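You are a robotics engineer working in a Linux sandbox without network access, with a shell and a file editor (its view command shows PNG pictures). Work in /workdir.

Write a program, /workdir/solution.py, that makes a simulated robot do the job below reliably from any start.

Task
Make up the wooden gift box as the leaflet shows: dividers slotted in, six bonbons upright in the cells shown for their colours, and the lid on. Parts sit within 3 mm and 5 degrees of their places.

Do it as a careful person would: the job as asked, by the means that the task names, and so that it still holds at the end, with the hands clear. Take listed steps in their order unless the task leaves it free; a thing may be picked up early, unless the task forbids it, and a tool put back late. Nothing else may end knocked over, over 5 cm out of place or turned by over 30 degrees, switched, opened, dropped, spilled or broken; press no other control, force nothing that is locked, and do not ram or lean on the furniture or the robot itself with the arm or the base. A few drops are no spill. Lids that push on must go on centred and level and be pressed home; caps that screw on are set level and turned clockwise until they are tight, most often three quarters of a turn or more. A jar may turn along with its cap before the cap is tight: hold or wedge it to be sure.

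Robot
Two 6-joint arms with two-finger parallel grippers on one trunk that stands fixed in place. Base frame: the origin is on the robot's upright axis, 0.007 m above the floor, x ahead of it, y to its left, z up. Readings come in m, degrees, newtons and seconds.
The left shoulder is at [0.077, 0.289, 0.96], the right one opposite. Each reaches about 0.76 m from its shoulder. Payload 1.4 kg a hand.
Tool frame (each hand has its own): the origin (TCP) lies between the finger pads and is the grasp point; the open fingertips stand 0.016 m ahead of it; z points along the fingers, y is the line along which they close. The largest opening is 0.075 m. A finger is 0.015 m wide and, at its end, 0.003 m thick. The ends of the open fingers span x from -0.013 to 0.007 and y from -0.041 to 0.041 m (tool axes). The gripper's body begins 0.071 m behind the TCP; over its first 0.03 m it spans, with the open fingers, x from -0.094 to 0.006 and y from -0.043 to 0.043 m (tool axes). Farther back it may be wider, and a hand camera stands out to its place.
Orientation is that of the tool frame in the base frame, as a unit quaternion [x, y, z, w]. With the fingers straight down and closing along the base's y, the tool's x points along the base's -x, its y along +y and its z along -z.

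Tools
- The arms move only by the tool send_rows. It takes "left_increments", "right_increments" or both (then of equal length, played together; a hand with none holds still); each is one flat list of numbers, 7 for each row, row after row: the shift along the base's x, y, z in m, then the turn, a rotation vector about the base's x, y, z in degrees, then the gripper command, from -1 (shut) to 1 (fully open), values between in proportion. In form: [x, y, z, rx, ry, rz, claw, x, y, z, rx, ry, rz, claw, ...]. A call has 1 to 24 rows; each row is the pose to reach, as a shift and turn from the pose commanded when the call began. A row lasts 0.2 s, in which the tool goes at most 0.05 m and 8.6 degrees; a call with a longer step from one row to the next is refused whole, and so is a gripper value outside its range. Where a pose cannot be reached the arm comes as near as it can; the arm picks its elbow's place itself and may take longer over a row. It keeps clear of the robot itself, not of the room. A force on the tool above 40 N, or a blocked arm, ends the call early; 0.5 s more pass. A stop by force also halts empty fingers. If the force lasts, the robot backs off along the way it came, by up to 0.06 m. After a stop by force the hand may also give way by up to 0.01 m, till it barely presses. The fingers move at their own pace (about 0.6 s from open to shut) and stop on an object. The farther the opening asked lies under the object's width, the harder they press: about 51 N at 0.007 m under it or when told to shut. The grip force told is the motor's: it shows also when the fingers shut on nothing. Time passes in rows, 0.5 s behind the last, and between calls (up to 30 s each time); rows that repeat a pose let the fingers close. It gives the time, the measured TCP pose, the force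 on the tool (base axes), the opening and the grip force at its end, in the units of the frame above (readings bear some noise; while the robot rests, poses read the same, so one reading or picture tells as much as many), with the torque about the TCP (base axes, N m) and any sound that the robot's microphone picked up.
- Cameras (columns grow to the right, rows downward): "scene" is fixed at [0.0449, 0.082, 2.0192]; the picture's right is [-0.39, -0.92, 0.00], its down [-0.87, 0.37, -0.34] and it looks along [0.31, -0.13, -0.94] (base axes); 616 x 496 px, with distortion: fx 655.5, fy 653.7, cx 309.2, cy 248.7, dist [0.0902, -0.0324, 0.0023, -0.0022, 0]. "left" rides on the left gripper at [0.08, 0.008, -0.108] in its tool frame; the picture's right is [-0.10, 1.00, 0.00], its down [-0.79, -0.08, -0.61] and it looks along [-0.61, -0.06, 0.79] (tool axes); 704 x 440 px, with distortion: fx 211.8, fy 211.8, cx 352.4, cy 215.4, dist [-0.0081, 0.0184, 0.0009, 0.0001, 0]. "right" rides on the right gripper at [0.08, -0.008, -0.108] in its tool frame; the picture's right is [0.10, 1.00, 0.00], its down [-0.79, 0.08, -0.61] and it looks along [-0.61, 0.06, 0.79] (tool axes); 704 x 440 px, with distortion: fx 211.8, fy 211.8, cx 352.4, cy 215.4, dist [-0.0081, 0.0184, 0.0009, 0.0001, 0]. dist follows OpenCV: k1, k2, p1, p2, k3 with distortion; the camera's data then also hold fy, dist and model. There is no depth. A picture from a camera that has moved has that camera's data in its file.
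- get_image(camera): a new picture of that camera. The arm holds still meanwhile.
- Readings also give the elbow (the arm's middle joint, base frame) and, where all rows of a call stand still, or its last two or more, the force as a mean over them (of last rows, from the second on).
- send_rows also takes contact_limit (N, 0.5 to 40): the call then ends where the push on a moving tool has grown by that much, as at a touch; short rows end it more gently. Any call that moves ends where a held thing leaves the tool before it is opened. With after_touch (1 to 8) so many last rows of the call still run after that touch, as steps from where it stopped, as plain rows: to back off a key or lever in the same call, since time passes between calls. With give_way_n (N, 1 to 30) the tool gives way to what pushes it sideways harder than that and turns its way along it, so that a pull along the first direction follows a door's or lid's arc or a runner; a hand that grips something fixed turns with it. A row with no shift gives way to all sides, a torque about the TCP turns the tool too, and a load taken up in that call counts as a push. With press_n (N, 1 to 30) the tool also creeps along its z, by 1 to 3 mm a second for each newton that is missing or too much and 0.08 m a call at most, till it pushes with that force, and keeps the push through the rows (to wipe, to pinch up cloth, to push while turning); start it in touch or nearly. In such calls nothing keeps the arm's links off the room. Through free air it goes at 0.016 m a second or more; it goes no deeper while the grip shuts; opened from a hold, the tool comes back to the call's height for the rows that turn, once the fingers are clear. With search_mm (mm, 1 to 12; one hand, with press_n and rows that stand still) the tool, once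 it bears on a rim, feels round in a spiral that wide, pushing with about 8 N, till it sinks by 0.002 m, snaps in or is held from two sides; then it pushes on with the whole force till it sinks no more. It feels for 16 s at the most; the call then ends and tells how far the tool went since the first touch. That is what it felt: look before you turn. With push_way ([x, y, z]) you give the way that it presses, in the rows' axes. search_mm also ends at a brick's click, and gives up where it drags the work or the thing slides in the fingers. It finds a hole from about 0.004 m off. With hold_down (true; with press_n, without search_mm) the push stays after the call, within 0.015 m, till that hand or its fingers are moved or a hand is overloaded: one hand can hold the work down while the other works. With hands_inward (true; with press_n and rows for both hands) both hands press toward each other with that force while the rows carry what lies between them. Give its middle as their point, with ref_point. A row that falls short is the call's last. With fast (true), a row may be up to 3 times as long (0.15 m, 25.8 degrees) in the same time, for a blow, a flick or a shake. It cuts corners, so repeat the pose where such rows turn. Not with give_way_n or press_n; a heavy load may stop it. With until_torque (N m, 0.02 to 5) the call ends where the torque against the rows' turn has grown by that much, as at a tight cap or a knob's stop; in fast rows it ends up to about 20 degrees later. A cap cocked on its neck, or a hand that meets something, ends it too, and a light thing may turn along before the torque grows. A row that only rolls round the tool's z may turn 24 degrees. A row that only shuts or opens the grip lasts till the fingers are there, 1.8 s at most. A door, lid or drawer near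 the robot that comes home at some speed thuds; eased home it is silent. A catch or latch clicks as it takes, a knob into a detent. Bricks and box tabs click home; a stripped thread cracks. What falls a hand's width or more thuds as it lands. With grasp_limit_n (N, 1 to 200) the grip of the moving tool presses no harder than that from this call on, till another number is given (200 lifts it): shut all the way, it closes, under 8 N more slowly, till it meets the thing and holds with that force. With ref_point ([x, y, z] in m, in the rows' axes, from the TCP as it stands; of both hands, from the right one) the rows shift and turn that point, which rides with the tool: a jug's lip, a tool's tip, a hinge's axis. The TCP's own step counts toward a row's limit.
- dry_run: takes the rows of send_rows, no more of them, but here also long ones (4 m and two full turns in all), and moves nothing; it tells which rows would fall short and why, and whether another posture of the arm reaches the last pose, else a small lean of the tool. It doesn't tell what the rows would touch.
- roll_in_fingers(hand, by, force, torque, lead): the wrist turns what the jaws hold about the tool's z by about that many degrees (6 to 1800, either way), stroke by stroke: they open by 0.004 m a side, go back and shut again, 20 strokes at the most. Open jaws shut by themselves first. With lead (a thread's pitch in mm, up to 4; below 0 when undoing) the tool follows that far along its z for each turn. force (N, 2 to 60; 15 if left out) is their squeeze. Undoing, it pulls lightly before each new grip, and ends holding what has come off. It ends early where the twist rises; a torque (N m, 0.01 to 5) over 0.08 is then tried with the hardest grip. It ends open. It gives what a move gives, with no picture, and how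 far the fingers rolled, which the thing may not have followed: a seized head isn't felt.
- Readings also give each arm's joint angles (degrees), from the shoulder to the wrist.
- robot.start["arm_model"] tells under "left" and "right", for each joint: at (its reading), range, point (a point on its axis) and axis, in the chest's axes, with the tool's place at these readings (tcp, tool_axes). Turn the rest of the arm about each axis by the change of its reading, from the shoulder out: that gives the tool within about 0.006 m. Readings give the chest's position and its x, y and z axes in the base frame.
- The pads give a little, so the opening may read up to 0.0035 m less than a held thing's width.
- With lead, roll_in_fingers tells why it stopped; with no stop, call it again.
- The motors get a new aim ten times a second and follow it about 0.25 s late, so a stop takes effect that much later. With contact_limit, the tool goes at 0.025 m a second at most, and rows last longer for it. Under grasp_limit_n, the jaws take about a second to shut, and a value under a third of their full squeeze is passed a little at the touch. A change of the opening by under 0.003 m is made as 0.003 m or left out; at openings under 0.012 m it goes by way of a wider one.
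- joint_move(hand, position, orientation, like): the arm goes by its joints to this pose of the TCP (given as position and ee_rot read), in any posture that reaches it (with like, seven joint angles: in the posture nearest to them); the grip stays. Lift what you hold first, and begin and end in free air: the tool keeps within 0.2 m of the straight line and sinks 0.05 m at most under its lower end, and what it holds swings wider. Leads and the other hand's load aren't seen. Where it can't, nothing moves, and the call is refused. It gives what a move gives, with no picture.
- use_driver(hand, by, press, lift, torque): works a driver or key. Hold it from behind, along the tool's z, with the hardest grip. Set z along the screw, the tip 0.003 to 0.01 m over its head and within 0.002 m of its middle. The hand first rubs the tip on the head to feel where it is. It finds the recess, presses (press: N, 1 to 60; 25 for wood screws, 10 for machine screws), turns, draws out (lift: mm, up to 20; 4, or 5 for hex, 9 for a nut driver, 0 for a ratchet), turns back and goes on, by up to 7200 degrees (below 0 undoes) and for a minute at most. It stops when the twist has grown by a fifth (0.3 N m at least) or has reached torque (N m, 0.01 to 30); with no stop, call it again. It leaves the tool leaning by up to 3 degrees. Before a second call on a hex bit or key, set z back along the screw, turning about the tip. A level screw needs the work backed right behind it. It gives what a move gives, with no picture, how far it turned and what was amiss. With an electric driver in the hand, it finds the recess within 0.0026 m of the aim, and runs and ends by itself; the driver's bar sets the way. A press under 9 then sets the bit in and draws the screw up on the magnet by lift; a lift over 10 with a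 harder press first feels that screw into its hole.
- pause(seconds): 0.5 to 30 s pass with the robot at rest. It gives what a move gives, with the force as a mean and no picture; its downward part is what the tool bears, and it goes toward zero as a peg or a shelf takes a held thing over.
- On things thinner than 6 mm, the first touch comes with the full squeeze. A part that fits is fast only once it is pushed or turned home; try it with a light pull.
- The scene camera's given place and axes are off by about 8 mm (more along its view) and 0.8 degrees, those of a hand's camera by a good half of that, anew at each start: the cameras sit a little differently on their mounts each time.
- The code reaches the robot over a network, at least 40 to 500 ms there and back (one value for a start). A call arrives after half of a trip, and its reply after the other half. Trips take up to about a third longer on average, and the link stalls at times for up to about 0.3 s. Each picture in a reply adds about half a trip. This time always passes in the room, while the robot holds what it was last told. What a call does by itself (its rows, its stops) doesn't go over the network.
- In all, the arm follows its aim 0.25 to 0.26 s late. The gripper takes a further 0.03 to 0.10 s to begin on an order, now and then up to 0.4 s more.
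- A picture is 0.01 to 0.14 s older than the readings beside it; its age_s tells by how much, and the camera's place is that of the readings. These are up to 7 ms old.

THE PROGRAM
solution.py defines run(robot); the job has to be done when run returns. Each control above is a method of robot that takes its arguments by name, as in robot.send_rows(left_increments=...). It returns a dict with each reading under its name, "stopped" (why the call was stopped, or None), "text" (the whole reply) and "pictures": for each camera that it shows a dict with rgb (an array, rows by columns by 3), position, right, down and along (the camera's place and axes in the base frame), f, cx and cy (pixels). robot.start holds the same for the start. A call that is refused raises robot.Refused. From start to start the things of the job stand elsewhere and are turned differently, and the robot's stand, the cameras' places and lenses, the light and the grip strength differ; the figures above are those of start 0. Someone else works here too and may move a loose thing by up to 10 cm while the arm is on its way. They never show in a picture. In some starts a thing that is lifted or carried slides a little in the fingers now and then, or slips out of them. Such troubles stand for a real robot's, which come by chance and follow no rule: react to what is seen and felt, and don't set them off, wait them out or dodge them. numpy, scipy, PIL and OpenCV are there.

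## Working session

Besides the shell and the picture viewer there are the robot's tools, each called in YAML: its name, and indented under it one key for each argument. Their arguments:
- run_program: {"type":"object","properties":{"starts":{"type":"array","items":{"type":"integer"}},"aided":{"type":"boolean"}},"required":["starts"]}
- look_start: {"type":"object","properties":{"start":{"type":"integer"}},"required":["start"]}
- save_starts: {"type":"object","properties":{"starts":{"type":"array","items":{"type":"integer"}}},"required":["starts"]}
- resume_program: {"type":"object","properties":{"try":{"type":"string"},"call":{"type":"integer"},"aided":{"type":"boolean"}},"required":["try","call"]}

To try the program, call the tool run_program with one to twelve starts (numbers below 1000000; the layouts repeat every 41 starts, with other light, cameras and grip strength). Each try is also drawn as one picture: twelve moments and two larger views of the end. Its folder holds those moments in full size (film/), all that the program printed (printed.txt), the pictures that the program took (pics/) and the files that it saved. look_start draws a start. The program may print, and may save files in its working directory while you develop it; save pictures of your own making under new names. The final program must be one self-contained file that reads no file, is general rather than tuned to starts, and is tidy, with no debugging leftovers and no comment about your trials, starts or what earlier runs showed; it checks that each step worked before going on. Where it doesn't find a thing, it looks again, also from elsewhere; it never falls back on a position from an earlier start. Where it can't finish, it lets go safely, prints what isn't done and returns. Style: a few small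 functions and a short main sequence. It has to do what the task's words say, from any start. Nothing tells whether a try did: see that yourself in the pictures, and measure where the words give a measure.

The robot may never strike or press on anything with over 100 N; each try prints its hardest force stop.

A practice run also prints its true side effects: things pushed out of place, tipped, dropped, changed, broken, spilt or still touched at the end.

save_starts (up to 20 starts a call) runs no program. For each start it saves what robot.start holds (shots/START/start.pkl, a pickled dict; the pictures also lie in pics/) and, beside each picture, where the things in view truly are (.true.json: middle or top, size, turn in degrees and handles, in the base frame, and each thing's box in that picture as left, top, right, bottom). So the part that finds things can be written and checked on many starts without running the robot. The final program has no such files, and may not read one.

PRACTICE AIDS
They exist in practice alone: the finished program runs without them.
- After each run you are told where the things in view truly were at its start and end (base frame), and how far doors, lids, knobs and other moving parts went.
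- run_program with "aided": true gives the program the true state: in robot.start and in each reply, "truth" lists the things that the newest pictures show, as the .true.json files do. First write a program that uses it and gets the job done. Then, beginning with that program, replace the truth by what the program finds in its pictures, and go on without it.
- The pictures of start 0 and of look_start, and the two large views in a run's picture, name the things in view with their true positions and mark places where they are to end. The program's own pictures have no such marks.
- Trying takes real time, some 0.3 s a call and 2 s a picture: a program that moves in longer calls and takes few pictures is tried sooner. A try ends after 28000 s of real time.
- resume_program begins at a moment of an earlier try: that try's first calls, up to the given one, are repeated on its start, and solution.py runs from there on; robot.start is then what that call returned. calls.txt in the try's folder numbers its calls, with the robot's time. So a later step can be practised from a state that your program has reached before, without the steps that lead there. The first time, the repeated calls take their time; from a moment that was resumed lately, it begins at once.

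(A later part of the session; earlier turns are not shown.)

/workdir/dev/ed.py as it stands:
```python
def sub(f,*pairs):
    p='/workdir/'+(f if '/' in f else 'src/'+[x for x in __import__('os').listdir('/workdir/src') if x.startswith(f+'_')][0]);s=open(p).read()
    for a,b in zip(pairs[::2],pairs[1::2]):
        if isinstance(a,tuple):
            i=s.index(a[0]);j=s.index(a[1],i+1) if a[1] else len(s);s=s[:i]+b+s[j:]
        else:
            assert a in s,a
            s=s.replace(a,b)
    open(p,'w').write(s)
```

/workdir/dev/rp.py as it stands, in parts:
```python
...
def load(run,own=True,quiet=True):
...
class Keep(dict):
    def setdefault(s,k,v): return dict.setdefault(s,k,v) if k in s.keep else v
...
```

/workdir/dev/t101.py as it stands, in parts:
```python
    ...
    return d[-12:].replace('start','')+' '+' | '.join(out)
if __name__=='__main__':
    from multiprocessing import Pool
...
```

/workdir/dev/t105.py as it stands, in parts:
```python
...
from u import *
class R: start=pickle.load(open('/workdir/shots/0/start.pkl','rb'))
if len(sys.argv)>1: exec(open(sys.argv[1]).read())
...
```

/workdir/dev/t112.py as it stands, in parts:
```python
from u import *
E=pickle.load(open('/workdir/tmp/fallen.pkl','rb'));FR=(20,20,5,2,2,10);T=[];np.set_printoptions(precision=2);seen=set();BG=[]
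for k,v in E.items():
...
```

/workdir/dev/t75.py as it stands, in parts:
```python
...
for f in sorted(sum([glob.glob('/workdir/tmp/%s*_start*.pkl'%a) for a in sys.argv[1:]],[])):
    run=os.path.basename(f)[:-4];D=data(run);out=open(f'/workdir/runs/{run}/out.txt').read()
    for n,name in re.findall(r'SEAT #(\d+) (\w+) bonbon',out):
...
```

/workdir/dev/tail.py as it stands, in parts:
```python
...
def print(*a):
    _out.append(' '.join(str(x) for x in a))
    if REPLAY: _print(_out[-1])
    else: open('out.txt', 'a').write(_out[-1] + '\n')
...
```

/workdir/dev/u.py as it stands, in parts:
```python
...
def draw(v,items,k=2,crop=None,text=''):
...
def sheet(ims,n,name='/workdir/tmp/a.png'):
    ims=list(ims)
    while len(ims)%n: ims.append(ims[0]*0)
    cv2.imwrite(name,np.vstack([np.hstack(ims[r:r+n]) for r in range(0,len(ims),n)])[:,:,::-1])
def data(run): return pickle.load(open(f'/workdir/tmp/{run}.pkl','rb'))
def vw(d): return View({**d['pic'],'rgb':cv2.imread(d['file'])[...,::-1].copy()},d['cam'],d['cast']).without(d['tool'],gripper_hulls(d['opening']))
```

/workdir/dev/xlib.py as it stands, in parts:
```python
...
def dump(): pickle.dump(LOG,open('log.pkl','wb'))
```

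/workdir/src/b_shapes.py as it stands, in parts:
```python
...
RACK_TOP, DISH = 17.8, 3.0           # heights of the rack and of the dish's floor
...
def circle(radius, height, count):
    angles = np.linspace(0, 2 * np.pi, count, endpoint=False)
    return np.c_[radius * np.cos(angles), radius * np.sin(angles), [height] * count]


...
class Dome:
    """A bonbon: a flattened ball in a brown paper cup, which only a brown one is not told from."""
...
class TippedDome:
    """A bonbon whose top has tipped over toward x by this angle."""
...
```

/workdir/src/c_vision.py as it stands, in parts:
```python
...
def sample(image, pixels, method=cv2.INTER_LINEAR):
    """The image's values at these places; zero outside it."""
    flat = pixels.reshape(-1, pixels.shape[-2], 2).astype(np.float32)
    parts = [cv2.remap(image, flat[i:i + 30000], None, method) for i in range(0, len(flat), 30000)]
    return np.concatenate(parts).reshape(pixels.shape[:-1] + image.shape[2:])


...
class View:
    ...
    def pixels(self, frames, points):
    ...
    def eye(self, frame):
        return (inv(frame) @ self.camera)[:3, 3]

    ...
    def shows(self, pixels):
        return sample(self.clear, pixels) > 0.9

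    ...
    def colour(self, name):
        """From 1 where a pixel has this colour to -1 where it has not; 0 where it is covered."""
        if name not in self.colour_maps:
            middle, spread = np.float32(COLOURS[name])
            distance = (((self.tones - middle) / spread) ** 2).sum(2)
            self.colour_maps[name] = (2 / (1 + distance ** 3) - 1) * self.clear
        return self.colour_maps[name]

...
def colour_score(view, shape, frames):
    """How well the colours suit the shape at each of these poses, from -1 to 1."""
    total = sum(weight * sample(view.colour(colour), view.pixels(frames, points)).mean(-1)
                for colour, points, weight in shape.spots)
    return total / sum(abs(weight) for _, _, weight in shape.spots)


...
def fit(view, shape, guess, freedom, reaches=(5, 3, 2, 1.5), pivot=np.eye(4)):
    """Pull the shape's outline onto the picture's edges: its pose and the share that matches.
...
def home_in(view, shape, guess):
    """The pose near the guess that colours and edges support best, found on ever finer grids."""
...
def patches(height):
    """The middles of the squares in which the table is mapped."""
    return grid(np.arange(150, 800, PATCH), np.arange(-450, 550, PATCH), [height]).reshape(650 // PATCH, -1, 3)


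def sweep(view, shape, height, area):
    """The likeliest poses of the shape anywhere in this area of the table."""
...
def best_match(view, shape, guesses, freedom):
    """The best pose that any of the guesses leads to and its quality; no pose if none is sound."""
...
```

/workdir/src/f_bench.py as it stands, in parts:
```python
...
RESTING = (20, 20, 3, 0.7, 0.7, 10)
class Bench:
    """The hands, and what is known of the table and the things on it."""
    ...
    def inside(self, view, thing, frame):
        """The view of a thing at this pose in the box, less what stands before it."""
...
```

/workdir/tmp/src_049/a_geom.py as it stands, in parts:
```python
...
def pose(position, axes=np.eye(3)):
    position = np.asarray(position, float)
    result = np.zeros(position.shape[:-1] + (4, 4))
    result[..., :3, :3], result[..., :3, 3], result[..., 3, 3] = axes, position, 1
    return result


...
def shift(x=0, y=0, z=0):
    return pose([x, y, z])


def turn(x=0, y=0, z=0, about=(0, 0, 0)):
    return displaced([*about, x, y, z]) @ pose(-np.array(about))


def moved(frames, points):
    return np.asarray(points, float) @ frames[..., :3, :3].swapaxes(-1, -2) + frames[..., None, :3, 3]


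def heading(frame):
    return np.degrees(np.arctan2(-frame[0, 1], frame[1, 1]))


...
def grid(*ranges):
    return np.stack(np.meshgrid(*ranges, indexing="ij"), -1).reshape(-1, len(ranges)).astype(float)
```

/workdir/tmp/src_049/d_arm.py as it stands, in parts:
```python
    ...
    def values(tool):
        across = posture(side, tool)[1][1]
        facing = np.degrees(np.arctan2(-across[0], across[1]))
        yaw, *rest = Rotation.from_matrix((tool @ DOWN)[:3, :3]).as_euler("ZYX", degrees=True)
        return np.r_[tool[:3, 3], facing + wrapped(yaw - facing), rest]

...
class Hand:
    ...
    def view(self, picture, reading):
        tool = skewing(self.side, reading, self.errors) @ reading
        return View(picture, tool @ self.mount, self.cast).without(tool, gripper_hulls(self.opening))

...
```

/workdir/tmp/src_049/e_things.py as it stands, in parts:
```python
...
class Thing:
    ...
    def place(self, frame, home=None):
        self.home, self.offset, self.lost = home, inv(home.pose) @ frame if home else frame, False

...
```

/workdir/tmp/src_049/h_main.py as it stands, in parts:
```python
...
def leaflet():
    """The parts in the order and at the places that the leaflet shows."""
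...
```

```bash
cd /workdir/dev && python3 - <<'E'
from ed import sub
sub('b','"cup": ((-0.93, 0.78, 0.22), (0.9, 0.40, 0.52))','"cup": ((-0.65, 0.63, 0.2), (0.8, 0.33, 0.42))')
sub('h','TippedDome(colour)','TippedDome(colour, 88)')
E
cat > t113.py <<'E'
"""scores of all rest poses in views from above -> tmp/lies.pkl"""
from u import *
class R: start=pickle.load(open('/workdir/shots/0/start.pkl','rb'))
E=pickle.load(open('/workdir/tmp/fallen.pkl','rb'));cnt={};b=Bench(R,leaflet());P={p.name.split()[0]:p for p in b.parts};rng=np.random.default_rng(0);C=[]
for p in b.parts[:3]: p.done=True
for k,v in E.items():
    key=(k[0],k[1],k[5]//10,k[6])
    if v[0][2]>36 or 5<k[5]<25: continue
    for n,c,h,ang in v:
        if ang<30 and cnt.get(key,0)<4: cnt[key]=cnt.get(key,0)+1;C.append((k[0],n,k[1],k[5],k[6],c))
for f in sorted(glob.glob('/workdir/tmp/04[59]_start*.pkl')):
    import re
    run=f[13:-4];D=data(run);S=re.findall(r'SEAT #(\d+) (\w+) bonbon [\d.]+ .*\] 0 ',open(f'/workdir/runs/{run}/out.txt').read())[:6]
    for i,(n,col) in enumerate(S):
        d=D[int(n)];B=d['found']['box']
        if col=='brown' or rng.random()<.15: C.append((run,int(n),col,0,True,(B@P[col].seat)[:3,3]))
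        if col=='green': C.append((run,int(n),['brown','white'][rng.integers(2)],-1,True,(B@P[['brown','orange'][rng.integers(2)]].seat)[:3,3]))
def view_of(c):
    run,n,col,tilt,inbox,pos=c;D=data(run);d=D[n];v=vw(d);b.table=[x['table'] for x in D.values() if 'table' in x][-1]
    if inbox:
        b.box.place(D[max(m for m in D if m<=n and 'box' in D[m]['found'])]['found']['box'])
        cell=min((b.box.pose@p.seat for p in b.parts[3:9]),key=lambda s:norm(s[:2,3]-pos[:2]));return b.inside(v,P[col],cell),cell,12
    return v,shift(*pos[:2],b.table+DISH),30
if __name__=='__main__':
    O=[]
    for c in C[int(sys.argv[1])::2]:
        v,near,rad=view_of(c);area=np.uint8(norm((patches(0)-near[:3,3])[...,:2],axis=-1)<rad);o=[]
        for s in [Dome(c[2])]+[TippedDome(c[2],t) for t in (0,45,88,111,146,180)]:
            g=[p@turn(z=a) for p in sweep(v,s,near[2,3],area)[:1] for a in range(0,s.symmetry,30)]
            fr,q=best_match(v,s,g,RESTING);o.append((fr,q))
        O.append((c,o))
    pickle.dump(O,open('/workdir/tmp/lies%s.pkl'%sys.argv[1],'wb'))
E
cat > t114.py <<'E'
from t113 import *
O=sorted([x for i in (0,1) for x in pickle.load(open('/workdir/tmp/lies%d.pkl'%i,'rb'))],key=lambda x:(x[0][3],x[0][2],x[0][0],x[0][1]))
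TL=(0,0,45,88,111,146,180);ok=0
for c,o in O:
    v,near,rad=view_of(c);S=[Dome(c[2])]+[TippedDome(c[2],t) for t in TL[1:]]
    cs=[0 if fr is None else colour_score(v,s,fr) for s,(fr,q) in zip(S,o)];sc=[q+.3*x for (fr,q),x in zip(o,cs)];sc[0]=0;i=np.argmax(sc);got=TL[i] if o[i][1]>.6 else -1
    if abs(got-c[3])<15 and (got<0)==(c[3]<0): ok+=1;continue
    print(c[0][-3:],c[1],c[2][:2],c[3],'B'*c[4],'->',got,' '.join('-' if fr is None else '%.0f/%.0f'%(q*100,x*100) for (fr,q),x in zip(o,cs)))
print(ok,len(O))
E
export OMP_NUM_THREADS=1; time (timeout 500 python3 t113.py 0 & timeout 500 python3 t113.py 1; wait); python3 t114.py
```

```text
233 210 wh -1 B -> 146 - - - - 77/8 71/36 -
239 216 wh -1 B -> 146 - - - - 68/15 70/48 56/33
247 162 wh -1 B -> 146 - - - - - 66/28 -
247 228 wh -1 B -> 146 - - - - - 81/44 -
223 189 br 0 B -> 180 100/40 86/57 91/57 74/52 81/54 92/47 92/57
234 186 br 0 B -> 88 79/33 84/62 75/50 85/61 82/46 87/44 57/50
241 176 br 0 B -> 45 - - 64/41 67/30 67/24 - -
242 186 br 0 B -> 45 79/36 79/56 85/50 79/52 78/41 86/30 82/39
247 219 br 0 B -> 180 - 75/49 74/48 75/36 74/34 82/31 83/29
247 232 br 0 B -> 180 - 75/46 82/44 75/40 78/39 82/33 86/33
247 261 br 0 B -> 146 - 78/44 79/42 77/40 77/36 88/31 -
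250 188 br 0 B -> 45 76/24 75/41 80/38 67/41 75/31 76/21 56/20
251 165 br 0 B -> 45 100/34 87/47 91/37 79/47 85/30 - -
253 186 br 0 B -> 45 95/38 85/52 89/48 77/44 73/42 - -
255 245 br 0 B -> 45 84/51 85/61 95/54 83/60 79/47 81/39 60/37
246 292 gr 0  -> 45 100/90 83/85 84/85 70/41 - - -
178 211 pi 0  -> 45 95/90 58/91 86/87 61/38 - - -
230 253 pu 0  -> 45 90/84 73/71 88/77 58/18 - - -
230 255 pu 0  -> 45 90/85 62/70 86/77 56/22 - - -
245 221 br 34 B -> 146 - - 72/51 63/64 80/42 76/56 -
216 188 gr 48 B -> 0 89/89 85/83 67/85 70/29 - - -
238 2743 br 88 B -> 45 82/54 80/63 83/66 64/57 81/28 81/22 61/25
238 2745 br 88 B -> 45 - 63/67 75/63 75/45 78/44 74/29 -
238 2754 br 88 B -> 45 57/51 - 71/68 68/41 73/33 60/21 56/26
243 381 br 88  -> 111 - - 55/79 89/63 91/62 62/58 -
246 440 br 88  -> 111 - 62/81 74/84 78/86 79/90 62/78 60/84
238 137 gr 88  -> 111 - - 55/20 82/38 87/31 - -
243 146 gr 88 B -> -1 61/66 59/46 59/53 65/10 - - -
243 150 gr 88 B -> -1 - - - - - - -
223 274 pi 88 B -> -1 - 58/79 65/54 67/31 56/31 - -
229 426 pu 88 B -> 45 55/49 - 61/67 61/51 - - -
246 155 gr 110 B -> 88 - - 64/17 67/70 72/46 - -
246 157 gr 110 B -> 88 - 60/39 75/13 76/67 59/34 - -
246 163 gr 110 B -> 88 61/30 58/20 61/24 70/71 69/51 - -
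229 639 pu 110 B -> -1 - 61/31 61/41 59/59 55/31 - -
244 145 gr 146 B -> -1 - - - - - - -
244 147 gr 146 B -> -1 - - - - - - -
244 150 gr 146 B -> -1 - - - - - - -
244 152 gr 146 B -> -1 - - - - - - -
254 179 br 180 B -> 88 73/70 69/75 81/78 87/72 76/68 83/61 79/66
254 181 br 180 B -> 45 70/72 72/78 90/79 80/69 82/68 93/65 91/64
242 154 gr 180 B -> -1 - - - - - - 56/83
242 159 gr 180 B -> -1 - - - - - - -
242 162 gr 180 B -> 146 - - - - - 69/75 59/77
101 145
real	1m12.593s
user	2m21.714s
sys	0m0.411s
```

```bash
cd /workdir/dev && cat > t115.py <<'E'
from t113 import *
want=[tuple(a.split('#')) for a in sys.argv[1:]];ims=[]
for r_,n_ in want:
    c=[c for c in C if c[0][-3:]==r_ and c[1]==int(n_)][-1];v,near,rad=view_of(c);s=TippedDome(c[2],c[3] if c[3]>=0 else 146);Rr=[]
    for a in range(0,s.symmetry,30):
        with suppress(Trouble): Rr.append(fit(v,s,home_in(v,s,shift(*c[5][:2],near[2,3])@turn(z=a)),RESTING))
    fr,q=max(Rr,key=lambda r:r[1]+.5*colour_score(v,s,r[0]),default=(near,0))
    x,y=np.clip(v.pixels(np.eye(4),[c[5]])[0].astype(int)-42,0,[620,356])
    m=np.dstack([v.colour('cup'),v.colour(c[2]),1-2*v.clear]);m=cv2.resize(np.uint8(np.clip(m,0,1)*255)[y:y+84,x:x+84],None,fx=3,fy=3,interpolation=0)
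    v.picture['rgb']=(255*(v.picture['rgb']/255.)**.7).astype(np.uint8);im=draw(v,[(s,fr,(0,255,255))],3)[y*3:y*3+252,x*3:x*3+252].copy()
    cv2.putText(im,'%s#%s t%d q%.2f z%.0f'%(r_,n_,c[3],q,fr[2,3]-near[2,3]),(3,14),0,.45,(255,255,0),1);ims+=[im,m]
sheet(ims,6)
E
timeout 300 python3 t115.py 243#146 243#150 223#274 229#426 244#145 244#150 242#154 238#2745 238#2754 254#179 241#176 247#228
```

```text
(no output)
```

View /workdir/tmp/a.png

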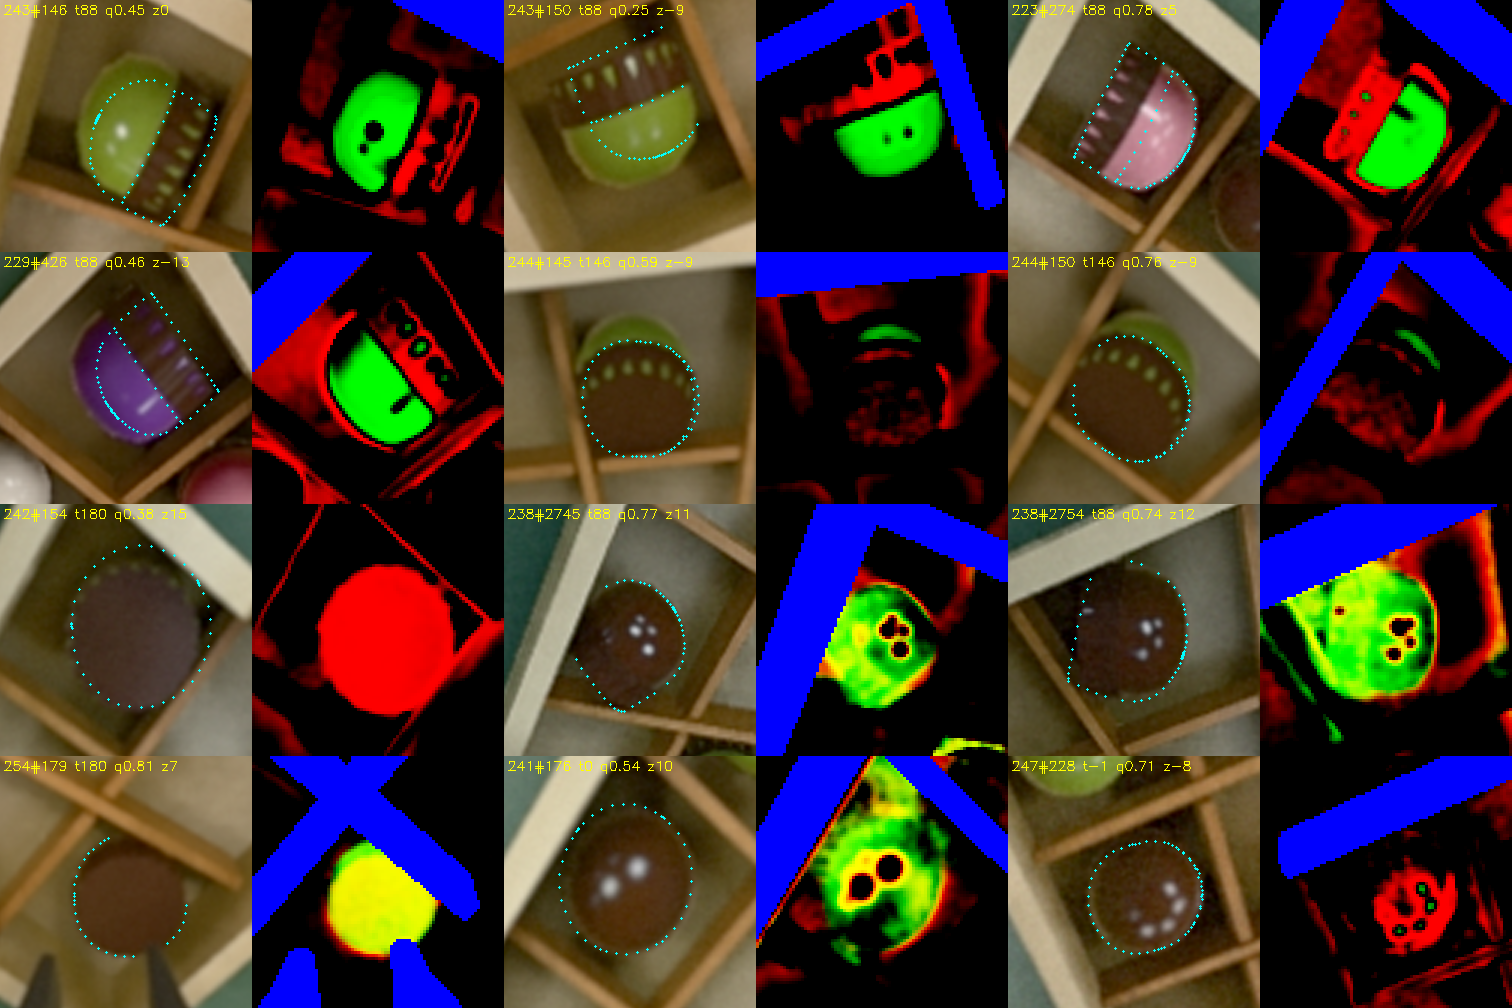

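```bash
cd /workdir/dev && cat > t116.py <<'E'
from t113 import *
class Tip:
    def __init__(self, colour, tilt):
        dome = np.vstack([circle(13.8 * np.cos(a), 11 + 13 * np.sin(a), 24) for a in np.linspace(0, 1.4, 6)])
        cup = np.vstack([circle(13.8, 0, 24), circle(14.3, 10.5, 24)])
        body = turn(y=tilt) @ shift(z=-12)
        self.body = shift(z=-moved(body, np.vstack([dome, cup]))[:, 2].min()) @ body
        self.dome, self.cup = moved(self.body, dome), moved(self.body, cup)
        self.colour,self.tilt,self.symmetry=colour,tilt,360 if tilt%180 else 1
W=eval(os.environ.get('W','(-.15,1,-.5,.16,.08,.96,5)'))
def maps(view,colour,near,size):
    span=np.arange(-size,size+1);px=view.pixels(near,grid(span,span,[14]).reshape(len(span),-1,3)).swapaxes(0,1);shown=view.shows(px)
    f=sample(view.tones,px)@W[:3];cup=np.clip((f-np.percentile(f[shown],35)-W[3])/W[4],-1,1)
    dome=cup if colour=='brown' else sample(view.colour(colour),px)
    if colour!='brown': cup=np.minimum(cup,-dome)
    dome=W[5]*cv2.morphologyEx(dome,cv2.MORPH_CLOSE,np.ones((W[6],W[6])))
    return np.float32(np.dstack([dome,cup])*shown[...,None])
def overlap(view,M,s,frame,near):
    eye=view.eye(near);T=np.zeros((61,61,2),np.float32);parts=[(s.dome,(1,0)),(s.cup,(0,1))]
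    for pts,val in parts[::-1 if view.eye(frame@s.body)[2]>11 else 1]:
        p=moved(inv(near)@frame,pts);p=eye+(p-eye)*(eye[2]-14)/(eye[2]-p[:,2:])
        cv2.fillConvexPoly(T,cv2.convexHull(np.int32((p[:,:2]*.97+30)*16)),val,8,4)
    r=cv2.matchTemplate(M,T,cv2.TM_CCORR);_,top,_,at=cv2.minMaxLoc(r)
    return top/620,s,shift(*(np.array(at)-len(r)//2))@frame
def lies(view,colour,near,rad,tilts=(0,45,88,111,146,180)):
    near=pose(near[:3,3]);M=maps(view,colour,near,30+rad)
    return [max((overlap(view,M,s,near@turn(z=a),near) for a in range(0,s.symmetry,10)),key=lambda x:x[0]) for s in [Tip(colour,t) for t in tilts]]
if __name__=='__main__':
    ok=0;H={};sc=[];ims=[]
    for c in sorted(C,key=lambda c:(c[3],c[2],c[0],c[1])):
        v,near,rad=view_of(c)
        if c[3]<0 and any('bonbon' in t['name'] and norm(np.array(t['centre'][:2])*1e3-c[5][:2])<30 for t in data(c[0])[c[1]]['truth']): continue
        o=lies(v,c[2],near,8 if c[4] else 30);q,s,fr=max(o,key=lambda x:x[0]);got=s.tilt if q>.4 else -1
        if 20<c[3]<170: H.setdefault((c[0][-3:],c[2][:2],c[3],c[4]),[]).append(int(heading(fr)))
        sc.append((c[3]<0,q))
        if (abs(got-c[3])<25 or 20<got<170 and 20<c[3]<60) and (got<0)==(c[3]<0): ok+=1;continue
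        print(c[0][-3:],c[1],c[2][:2],c[3],'B'*c[4],'->',got,*['%.0f'%(x[0]*100) for x in o],end='; ')
        sp=np.arange(-38,39);near=pose(near[:3,3]);px=v.pixels(near,grid(sp,sp,[14]).reshape(77,-1,3)).swapaxes(0,1);M=maps(v,c[2],near,38)
        im=cv2.resize(np.uint8(255*(sample(v.rgb,px)/255)**.7),(190,190));cv2.putText(im,'%s#%d t%d>%d'%(c[0][-3:],c[1],c[3],got),(3,14),0,.45,(255,255,0),1)
        ims+=[im,cv2.resize(np.uint8(np.dstack([M[...,1],M[...,0],0*M[...,0]-1])*127+128),(190,190))]
    print('\n',ok,len(sc),'empty',np.sort([q*100 for e,q in sc if e])[-4:],'full',np.sort([q*100 for e,q in sc if not e])[:8])
    if os.environ.get('H'): print(H)
    sheet(ims[:48],8)
E
H=1 timeout 500 python3 t116.py
```

```text
217 172 br 0 B -> 45 88 91 90 88 85 83; 223 189 br 0 B -> 45 87 104 95 87 79 71; 233 196 br 0 B -> 88 82 81 83 81 75 74; 233 214 br 0 B -> 88 81 79 81 79 72 71; 238 159 br 0 B -> 45 82 92 87 84 80 77; 241 176 br 0 B -> 45 85 85 84 79 77 77; 241 205 br 0 B -> 88 88 89 92 88 86 84; 241 224 br 0 B -> 45 90 97 95 92 91 88; 242 186 br 0 B -> 45 74 77 76 76 70 67; 238 181 br 0  -> 146 97 119 109 113 121 115; 247 190 br 0 B -> 45 72 78 72 67 59 55; 247 219 br 0 B -> 45 75 75 71 68 56 54; 248 167 br 0 B -> 88 86 84 89 88 82 81; 250 188 br 0 B -> 45 84 90 87 81 72 69; 253 186 br 0 B -> 88 78 76 83 78 70 69; 253 198 br 0 B -> 88 77 74 79 75 68 67; 255 245 br 0 B -> 88 82 80 88 80 75 73; 256 167 br 0 B -> 88 81 78 82 76 70 70; 234 259 gr 0 B -> 45 73 84 72 53 18 -16; 246 292 gr 0  -> 45 75 79 19 -9 -67 -84; 248 138 gr 0 B -> 45 62 80 75 55 24 -11; 253 196 gr 0 B -> 45 49 59 44 19 -12 -40; 254 157 gr 0 B -> 45 66 74 51 33 -4 -34; 255 201 gr 0 B -> 45 71 89 77 46 9 -21; 217 230 or 0 B -> 45 47 67 56 32 17 -8; 234 245 or 0 B -> 45 84 97 72 51 29 0; 178 211 pi 0  ->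 180 98 106 88 114 132 134; 217 198 pi 0 B -> 45 47 85 72 52 28 23; 237 223 pi 0 B -> 45 84 87 40 4 -33 -45; 230 250 pu 0  -> 45 91 98 34 4 -5 -14; 230 253 pu 0  -> 45 94 105 43 36 57 56; 230 255 pu 0  -> 45 94 106 45 47 67 66; 216 188 gr 48 B -> 0 80 74 40 -5 -46 -68; 238 2743 br 88 B -> 45 83 106 101 102 105 94; 238 2754 br 88 B -> 146 91 112 102 105 112 99; 243 345 br 88  -> 146 96 119 109 114 121 115; 243 372 br 88  -> 146 97 106 107 109 110 107; 243 381 br 88  -> 146 94 103 104 106 106 106; 243 390 br 88  -> 146 96 108 104 105 111 107; 246 399 br 88 B -> 45 87 97 92 93 95 78; 238 137 gr 88  -> 146 -3 23 47 71 116 112; 238 141 gr 88  -> 180 -32 15 44 91 120 121; 243 150 gr 88 B -> -1 1 14 32 -2 -34 -50; 223 269 pi 88 B -> 45 40 54 39 3 -18 -22; 238 279 pi 88  -> 0 62 61 52 9 -34 -40; 238 290 pi 88  -> 0 60 59 53 9 -35 -40; 238 292 pi 88  -> 0 48 46 36 4 -29 -31; 238 304 pi 88  -> 0 61 59 50 7 -35 -41; 246 155 gr 110 B -> -1 -15 -5 29 19 -6 -21; 246 157 gr 110 B -> -1 -7 -3 26 30 -7 -24; 246 163 gr 110 B -> -1 -15 -4 28 20 -19 -33; 246 165 gr 110 B -> -1 -16 -5 33 22 -2 -17; 235 548 pu 111  -> 146 11 37 72 79 89 75; 244 147 gr 146 B -> 180 -84 -53 0 35 50 51; 254 174 br 180 B -> 111 102 106 107 110 109 105; 254 176 br 180 B -> 111 100 106 104 109 108 102; 254 179 br 180 B -> 146 98 103 104 106 106 103; 254 181 br 180 B -> 111 102 107 108 111 110 105; 254 244 br 180  -> 146 96 115 106 112 119 114; 254 252 br 180  -> 146 96 116 107 112 120 115; 254 258 br 180  -> 146 96 116 107 111 119 113; 254 266 br 180  -> 146 95 116 107 112 119 114; 242 154 gr 180 B -> 146 -85 -42 19 73 115 114; 242 156 gr 180 B -> 146 -74 -40 19 73 114 112; 242 159 gr 180 B -> 146 -75 -42 21 74 116 114; 242 162 gr 180 B -> 146 -71 -28 49 97 116 112; 
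 72 138 empty [-59.8 -57.2 -56.5 -38.7] full [27.6 28.7 30.2 31.9 32.7 44.  45.3 46. ]
{('245', 'br', 34, True): [-130, 100], ('216', 'gr', 48, True): [0], ('238', 'br', 88, True): [180, 160, 140, 160], ('243', 'br', 88, False): [-120, -50, 89, -40], ('246', 'br', 88, True): [100, 70], ('246', 'br', 88, False): [170, 170, 170, 180], ('238', 'gr', 88, False): [50, 0, 150], ('243', 'gr', 88, True): [100, 119], ('243', 'gr', 88, False): [40], ('235', 'or', 88, False): [-80], ('223', 'pi', 88, True): [-160, -160, 0, -160], ('238', 'pi', 88, False): [0, 0, 0, 0], ('229', 'pu', 88, True): [80, 70, 80, 80], ('246', 'gr', 110, True): [29, 40, 29, 29], ('229', 'pu', 110, True): [89, 80, 89, 89], ('246', 'gr', 111, False): [70, 70, 70, 70], ('235', 'pu', 111, False): [70], ('244', 'gr', 146, True): [180, 0, -170, -160]}
```

View /workdir/tmp/a.png

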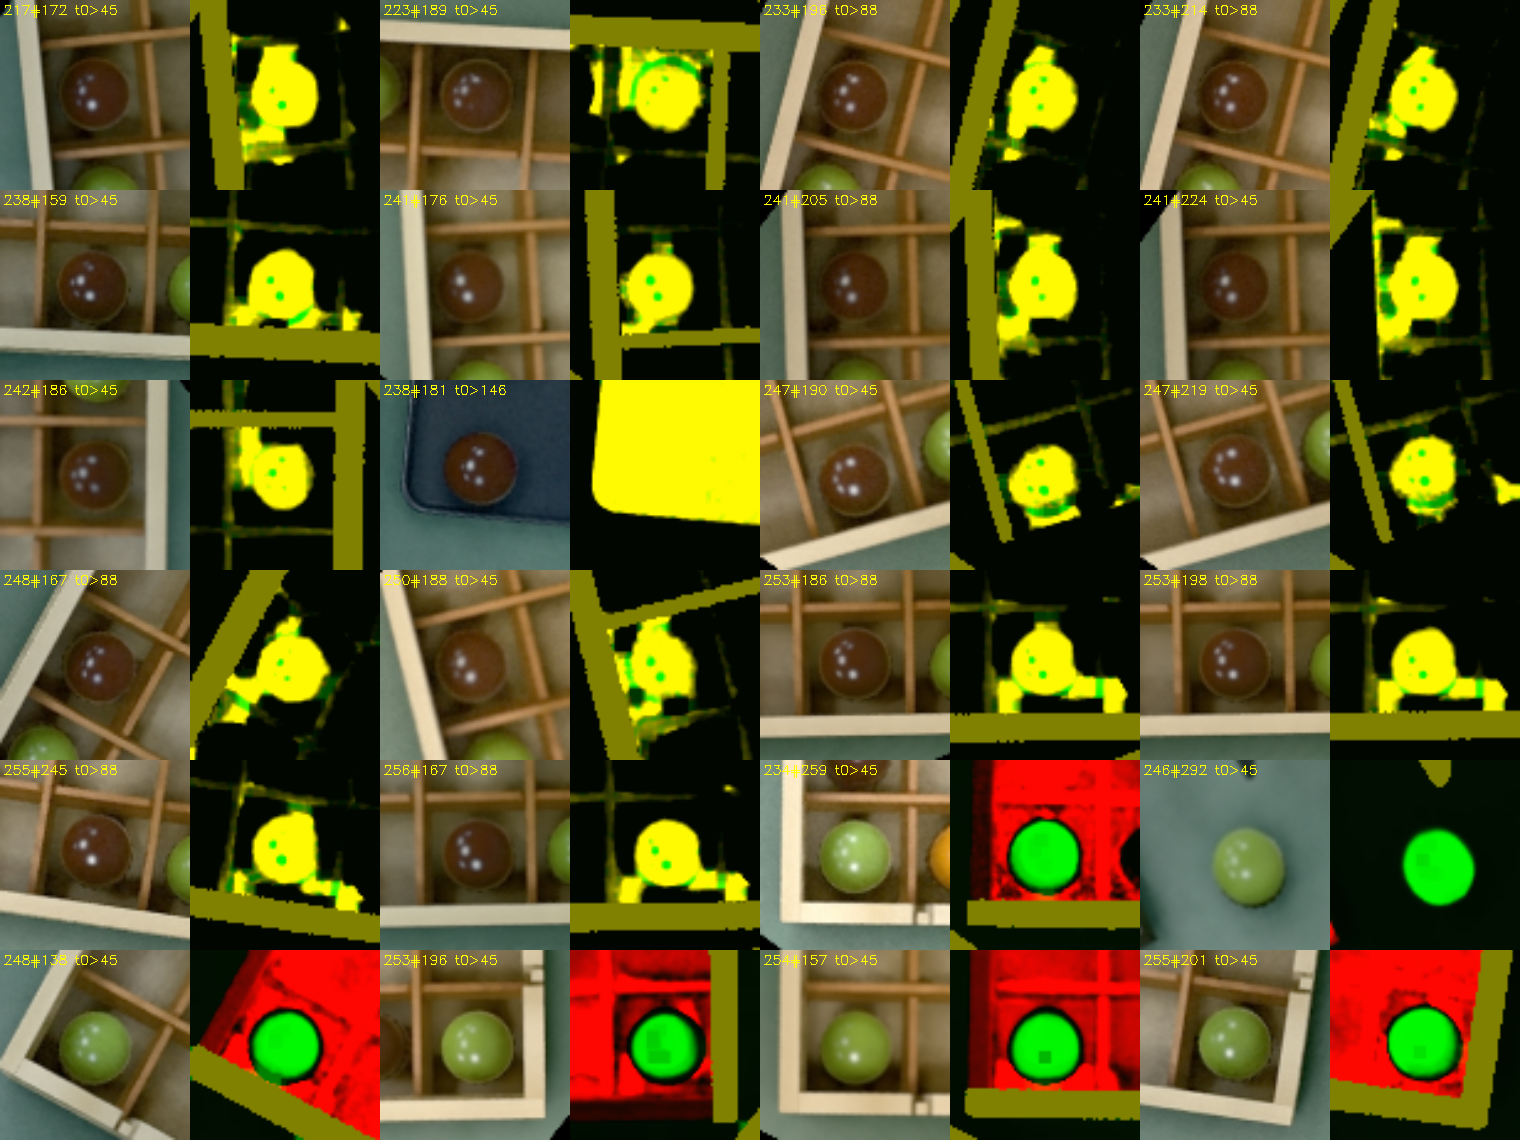

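```bash
cd /workdir/dev && python3 - <<'E'
from ed import sub
sub('dev/t116.py',('W=eval','def overlap'),'''W=eval(os.environ.get('W','(9,15,21,0,.3)'))
def plan_view(view,near,size):
    span=np.arange(-size,size+1);return view.pixels(near,grid(span,span,[14]).reshape(len(span),-1,3)).swapaxes(0,1)
RAD=norm(grid(range(-38,39),range(-38,39)),axis=1).reshape(77,77)
def blob(view,colour,near,rad):
    m=sample(np.max([view.colour(n) for n in (colour,'brown','cup')],0),plan_view(view,near,38+rad))
    r=cv2.matchTemplate(m,np.float32((RAD<14)/600-((RAD>17)&(RAD<21))/1200),cv2.TM_CCORR);_,top,_,at=cv2.minMaxLoc(r)
    return top,shift(*(np.array(at)-rad))@near
def maps(view,colour,near):
    px=plan_view(view,near,38);shown=view.shows(px)
    labels=np.uint8([cv2.GC_FGD,cv2.GC_PR_FGD,cv2.GC_PR_BGD,cv2.GC_BGD])[np.digitize(RAD,W[:3])]
    t=sample(view.tones,px)
    im=np.uint8(np.clip(t*[50,120,90]+[130,60,90],0,255)) if W[3] else np.uint8(sample(view.rgb,px))
    cv2.grabCut(im,labels,None,None,None,3,cv2.GC_INIT_WITH_MASK)
    body=labels%2*2.-1;own=sample(view.colour(colour),px)
    gleam=t[...,0]-cv2.morphologyEx(t[...,0],cv2.MORPH_OPEN,np.ones((7,7)))>W[4]
    if colour=='brown': M=[body*.98,body-2*(gleam&(RAD<10))]
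    else: M=[np.minimum(body,own+1),np.minimum(body,-own)]
    return np.float32(np.dstack(M)*shown[...,None])
''','''    near=pose(near[:3,3]);M=maps(view,colour,near,30+rad)
    return [''','''    top,near=blob(view,colour,pose(near[:3,3]),rad);M=maps(view,colour,near)
    return top,near,M,[''',"o=lies(v,c[2],near,8 if c[4] else 30);q,s,fr=max(o,key=lambda x:x[0]);got=s.tilt if q>.4 else -1","q,near,M,o=lies(v,c[2],near,8 if c[4] else 30,eval(os.environ.get('T','(0,88,111,146,180)')));_,s,fr=max(o,key=lambda x:x[0]);got=s.tilt if q>.2 else -1",";M=maps(v,c[2],near,38)","")
E
H=1 timeout 500 python3 t116.py
```

```text
251 141 br -1 B -> 88 97 104 104 99 99; 237 156 wh -1 B -> 146 -4 33 46 47 47; 217 172 br 0 B -> 88 79 83 82 71 70; 223 189 br 0 B -> 88 -3 -2 -5 -17 -22; 235 205 br 0 B -> 88 14 15 8 -17 -16; 238 159 br 0 B -> 88 88 93 89 89 86; 241 176 br 0 B -> 88 98 106 100 103 98; 241 205 br 0 B -> 88 81 86 80 71 73; 241 224 br 0 B -> 88 23 24 11 -4 3; 238 181 br 0  -> 88 99 99 84 83 84; 248 167 br 0 B -> 111 -8 -9 -7 -34 -37; 253 186 br 0 B -> 88 -11 -10 -17 -38 -37; 253 198 br 0 B -> 88 3 3 -2 -24 -22; 255 245 br 0 B -> 88 12 13 9 -20 -20; 256 167 br 0 B -> 88 0 1 -6 -30 -27; 245 236 br 34 B -> 0 80 79 74 66 66; 216 188 gr 48 B -> 0 91 19 -11 -74 -82; 246 399 br 88 B -> 146 92 103 102 107 100; 246 401 br 88 B -> 146 97 99 103 105 102; 246 440 br 88  -> 0 96 93 85 80 81; 243 146 gr 88 B -> 0 49 44 12 -46 -45; 223 260 pi 88 B -> 0 45 29 -15 -58 -62; 223 264 pi 88 B -> 0 59 36 -1 -56 -59; 223 269 pi 88 B -> 0 48 6 -23 -70 -76; 223 274 pi 88 B -> 0 47 28 -15 -59 -64; 238 279 pi 88  -> 0 74 55 10 -43 -49; 238 290 pi 88  -> 0 72 55 10 -44 -50; 238 292 pi 88  -> 0 73 54 9 -28 -30; 238 304 pi 88  -> 0 71 52 7 -46 -51; 229 350 pu 88 B -> 0 59 52 14 -10 -16; 229 379 pu 88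 B -> 0 5 -12 -37 -93 -105; 229 426 pu 88 B -> 0 22 -4 -35 -62 -77; 229 431 pu 88 B -> 0 55 22 4 -73 -93; 229 604 pu 110 B -> 146 22 92 107 113 110; 254 244 br 180  -> 146 98 106 111 117 113; 254 252 br 180  -> 146 98 108 112 119 115; 254 258 br 180  -> 146 97 108 111 118 114; 254 266 br 180  -> 146 98 106 112 118 113; 242 156 gr 180 B -> 146 4 58 92 116 114; 242 159 gr 180 B -> 146 6 61 90 110 109; 242 162 gr 180 B -> 146 4 61 84 90 86; 
 97 138 empty [18.1 19.6 28.9 40.6] full [42.  42.4 42.7 45.4 48.2 48.7 50.  50.2]
{('245', 'br', 34, True): [-69, 0], ('216', 'gr', 48, True): [0], ('238', 'br', 88, True): [-160, -170, -109, -170], ('243', 'br', 88, False): [-59, -160, -149, -149], ('246', 'br', 88, True): [-19, 89], ('246', 'br', 88, False): [170, 0, 170, 170], ('238', 'gr', 88, False): [-149, -170, 150], ('243', 'gr', 88, True): [0, 100], ('243', 'gr', 88, False): [40], ('235', 'or', 88, False): [-90], ('223', 'pi', 88, True): [0, 0, 0, 0], ('238', 'pi', 88, False): [0, 0, 0, 0], ('229', 'pu', 88, True): [0, 0, 0, 0], ('246', 'gr', 110, True): [40, 40, 40, 29], ('229', 'pu', 110, True): [80, 119, 89, 80], ('246', 'gr', 111, False): [70, 70, 70, 70], ('235', 'pu', 111, False): [59], ('244', 'gr', 146, True): [-69, -80, -69, -80]}
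```

View /workdir/tmp/a.png

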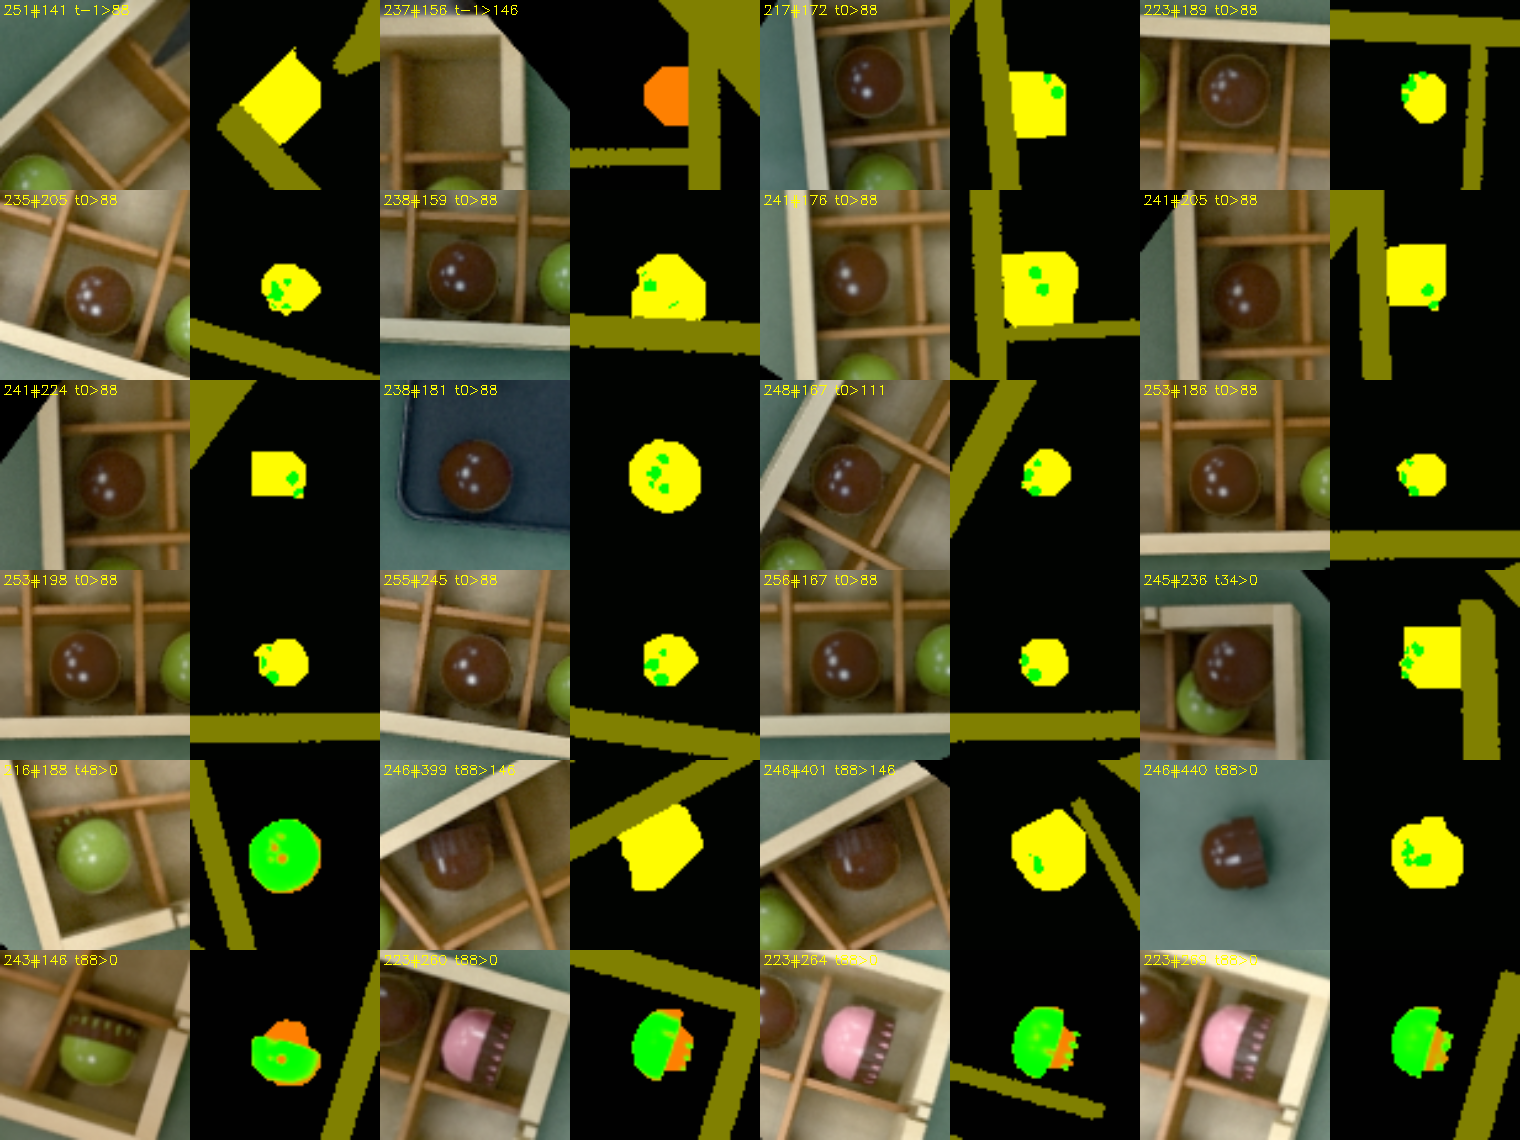

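```bash
cd /workdir/dev && python3 - <<'E'
from ed import sub
sub('dev/t116.py',('W=eval','def overlap'),'''W=eval(os.environ.get('W','(.5,.3,1,.93,.5)'))
def plan_view(view,near,size):
    span=np.arange(-size,size+1);return view.pixels(near,grid(span,span,[14]).reshape(len(span),-1,3)).swapaxes(0,1)
def maps(view,colour,near,size):
    px=plan_view(view,near,size);shown=view.shows(px)
    own,cup=(np.clip(2*sample(m,px)+W[2],-1,1) for m in (view.colour(colour),np.maximum(view.colour('brown'),view.colour('cup'))))
    if colour=='brown': M=[cv2.morphologyEx(cup,cv2.MORPH_CLOSE,np.ones((5,5)))]*2
    else: M=[cv2.morphologyEx(own,cv2.MORPH_CLOSE,np.ones((3,3))),np.minimum(W[0]*cup,-own)]
    return np.float32(np.dstack(M)*shown[...,None])
''','''    top,near=blob(view,colour,pose(near[:3,3]),rad);M=maps(view,colour,near)
    return top,near,M,[''','''    near=pose(near[:3,3]);M=maps(view,colour,near,30+rad)
    return [''',"q,near,M,o=lies(","o=lies(","_,s,fr=max(o","q,s,fr=max(o","near=pose(near[:3,3]);px=v","near=pose(fr[:3,3]);M=maps(v,c[2],near,38);px=v","*.97+30","*W[3]+30")
E
H=1 timeout 500 python3 t116.py
```

```text
234 160 br -1 B -> 88 31 42 36 38 37; 235 142 br -1 B -> 146 47 52 51 53 51; 238 135 br -1 B -> 111 13 27 29 27 23; 241 148 br -1 B -> 111 32 35 35 33 29; 242 159 br -1 B -> 111 32 41 42 41 38; 251 141 br -1 B -> 111 85 89 90 89 89; 252 162 br -1 B -> 111 42 46 46 46 44; 253 196 br -1 B -> 88 49 53 53 52 52; 256 137 br -1 B -> 146 85 96 95 98 97; 217 144 wh -1 B -> 180 -72 1 19 30 31; 223 163 wh -1 B -> 146 -69 -16 5 21 20; 233 142 wh -1 B -> 146 -59 -1 22 33 33; 237 156 wh -1 B -> 146 -73 -4 25 45 44; 237 166 wh -1 B -> 180 -70 -0 25 40 42; 239 136 wh -1 B -> 180 -69 -10 10 22 22; 247 162 wh -1 B -> 180 -71 4 26 36 37; 248 138 wh -1 B -> 146 -65 -3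 19 33 33; 253 157 wh -1 B -> 180 -73 -12 11 25 26; 217 172 br 0 B -> 146 91 102 106 111 105; 223 189 br 0 B -> 146 93 103 106 111 106; 233 167 br 0 B -> 146 92 103 106 112 107; 233 196 br 0 B -> 146 92 102 106 112 105; 233 214 br 0 B -> 146 92 101 105 111 104; 234 186 br 0 B -> 146 92 102 106 111 106; 234 261 br 0 B -> 146 92 103 105 111 106; 235 166 br 0 B -> 146 92 102 106 111 105; 235 193 br 0 B -> 146 92 102 106 111 105; 235 205 br 0 B -> 146 92 102 106 112 105; 237 196 br 0 B -> 146 94 103 106 111 105; 238 159 br 0 B -> 146 94 104 107 113 108; 239 163 br 0 B -> 146 93 103 106 112 105; 239 218 br 0 B -> 146 93 102 106 111 105; 241 176 br 0 B -> 146 92 104 107 112 108; 241 205 br 0 B -> 146 91 102 105 112 105; 241 224 br 0 B -> 146 91 100 104 111 103; 242 186 br 0 B -> 146 92 103 106 112 107; 238 181 br 0  -> 146 93 100 104 110 105; 247 190 br 0 B -> 146 92 101 105 110 105; 247 219 br 0 B -> 146 92 103 106 111 106; 247 232 br 0 B -> 146 90 99 102 107 103; 247 261 br 0 B -> 146 90 99 102 107 102; 248 167 br 0 B -> 146 94 105 107 113 108; 250 188 br 0 B -> 146 92 102 106 111 106; 251 165 br 0 B -> 146 93 102 106 112 105; 252 191 br 0 B -> 146 91 102 105 112 105; 253 186 br 0 B -> 146 92 102 106 112 106; 253 198 br 0 B -> 146 92 103 106 112 106; 255 245 br 0 B -> 146 94 104 107 112 108; 256 167 br 0 B -> 146 92 102 106 112 106; 216 188 gr 48 B -> 0 82 40 12 -20 -29; 238 2743 br 88 B -> 146 99 109 109 114 110; 238 2745 br 88 B -> 146 100 112 113 116 114; 238 2754 br 88 B -> 146 94 104 107 112 107; 238 2756 br 88 B -> 146 93 103 105 112 106; 243 345 br 88  -> 146 90 96 100 101 99; 243 372 br 88  -> 146 93 101 104 107 104; 243 381 br 88  -> 146 92 97 101 105 101; 243 390 br 88  -> 146 90 98 99 104 99; 246 399 br 88 B -> 146 93 102 106 112 105; 246 401 br 88 B -> 146 91 102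 106 112 106; 223 269 pi 88 B -> 0 57 44 26 14 4; 238 279 pi 88  -> 0 63 36 -1 -39 -42; 238 290 pi 88  -> 0 61 37 0 -38 -41; 238 292 pi 88  -> 0 59 28 1 -42 -41; 238 304 pi 88  -> 0 62 35 1 -38 -41; 254 179 br 180 B -> 146 107 120 118 121 119; 254 244 br 180  -> 146 91 100 104 110 105; 254 252 br 180  -> 146 91 101 104 111 105; 254 258 br 180  -> 146 91 100 104 111 105; 254 266 br 180  -> 146 91 100 104 109 105; 242 154 gr 180 B -> 146 -83 -11 24 54 52; 242 156 gr 180 B -> 146 -71 -10 23 53 52; 242 159 gr 180 B -> 146 -71 -9 25 53 53; 
 65 138 empty [52.6 52.6 89.8 97.7] full [35.  41.2 41.2 41.4 42.4 43.3 46.2 46.8]
{('245', 'br', 34, True): [-109, -109], ('216', 'gr', 48, True): [0], ('238', 'br', 88, True): [150, 160, 180, -90], ('243', 'br', 88, False): [-170, 109, 109, 100], ('246', 'br', 88, True): [0, -19], ('246', 'br', 88, False): [170, 170, 170, 180], ('238', 'gr', 88, False): [-160, -160, 150], ('243', 'gr', 88, True): [100, 109], ('243', 'gr', 88, False): [40], ('235', 'or', 88, False): [-80], ('223', 'pi', 88, True): [-160, -160, 0, -160], ('238', 'pi', 88, False): [0, 0, 0, 0], ('229', 'pu', 88, True): [80, -90, -100, 80], ('246', 'gr', 110, True): [29, 29, 29, 29], ('229', 'pu', 110, True): [80, 89, 80, 80], ('246', 'gr', 111, False): [70, 70, 70, 70], ('235', 'pu', 111, False): [59], ('244', 'gr', 146, True): [170, 180, 170, 160]}
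```

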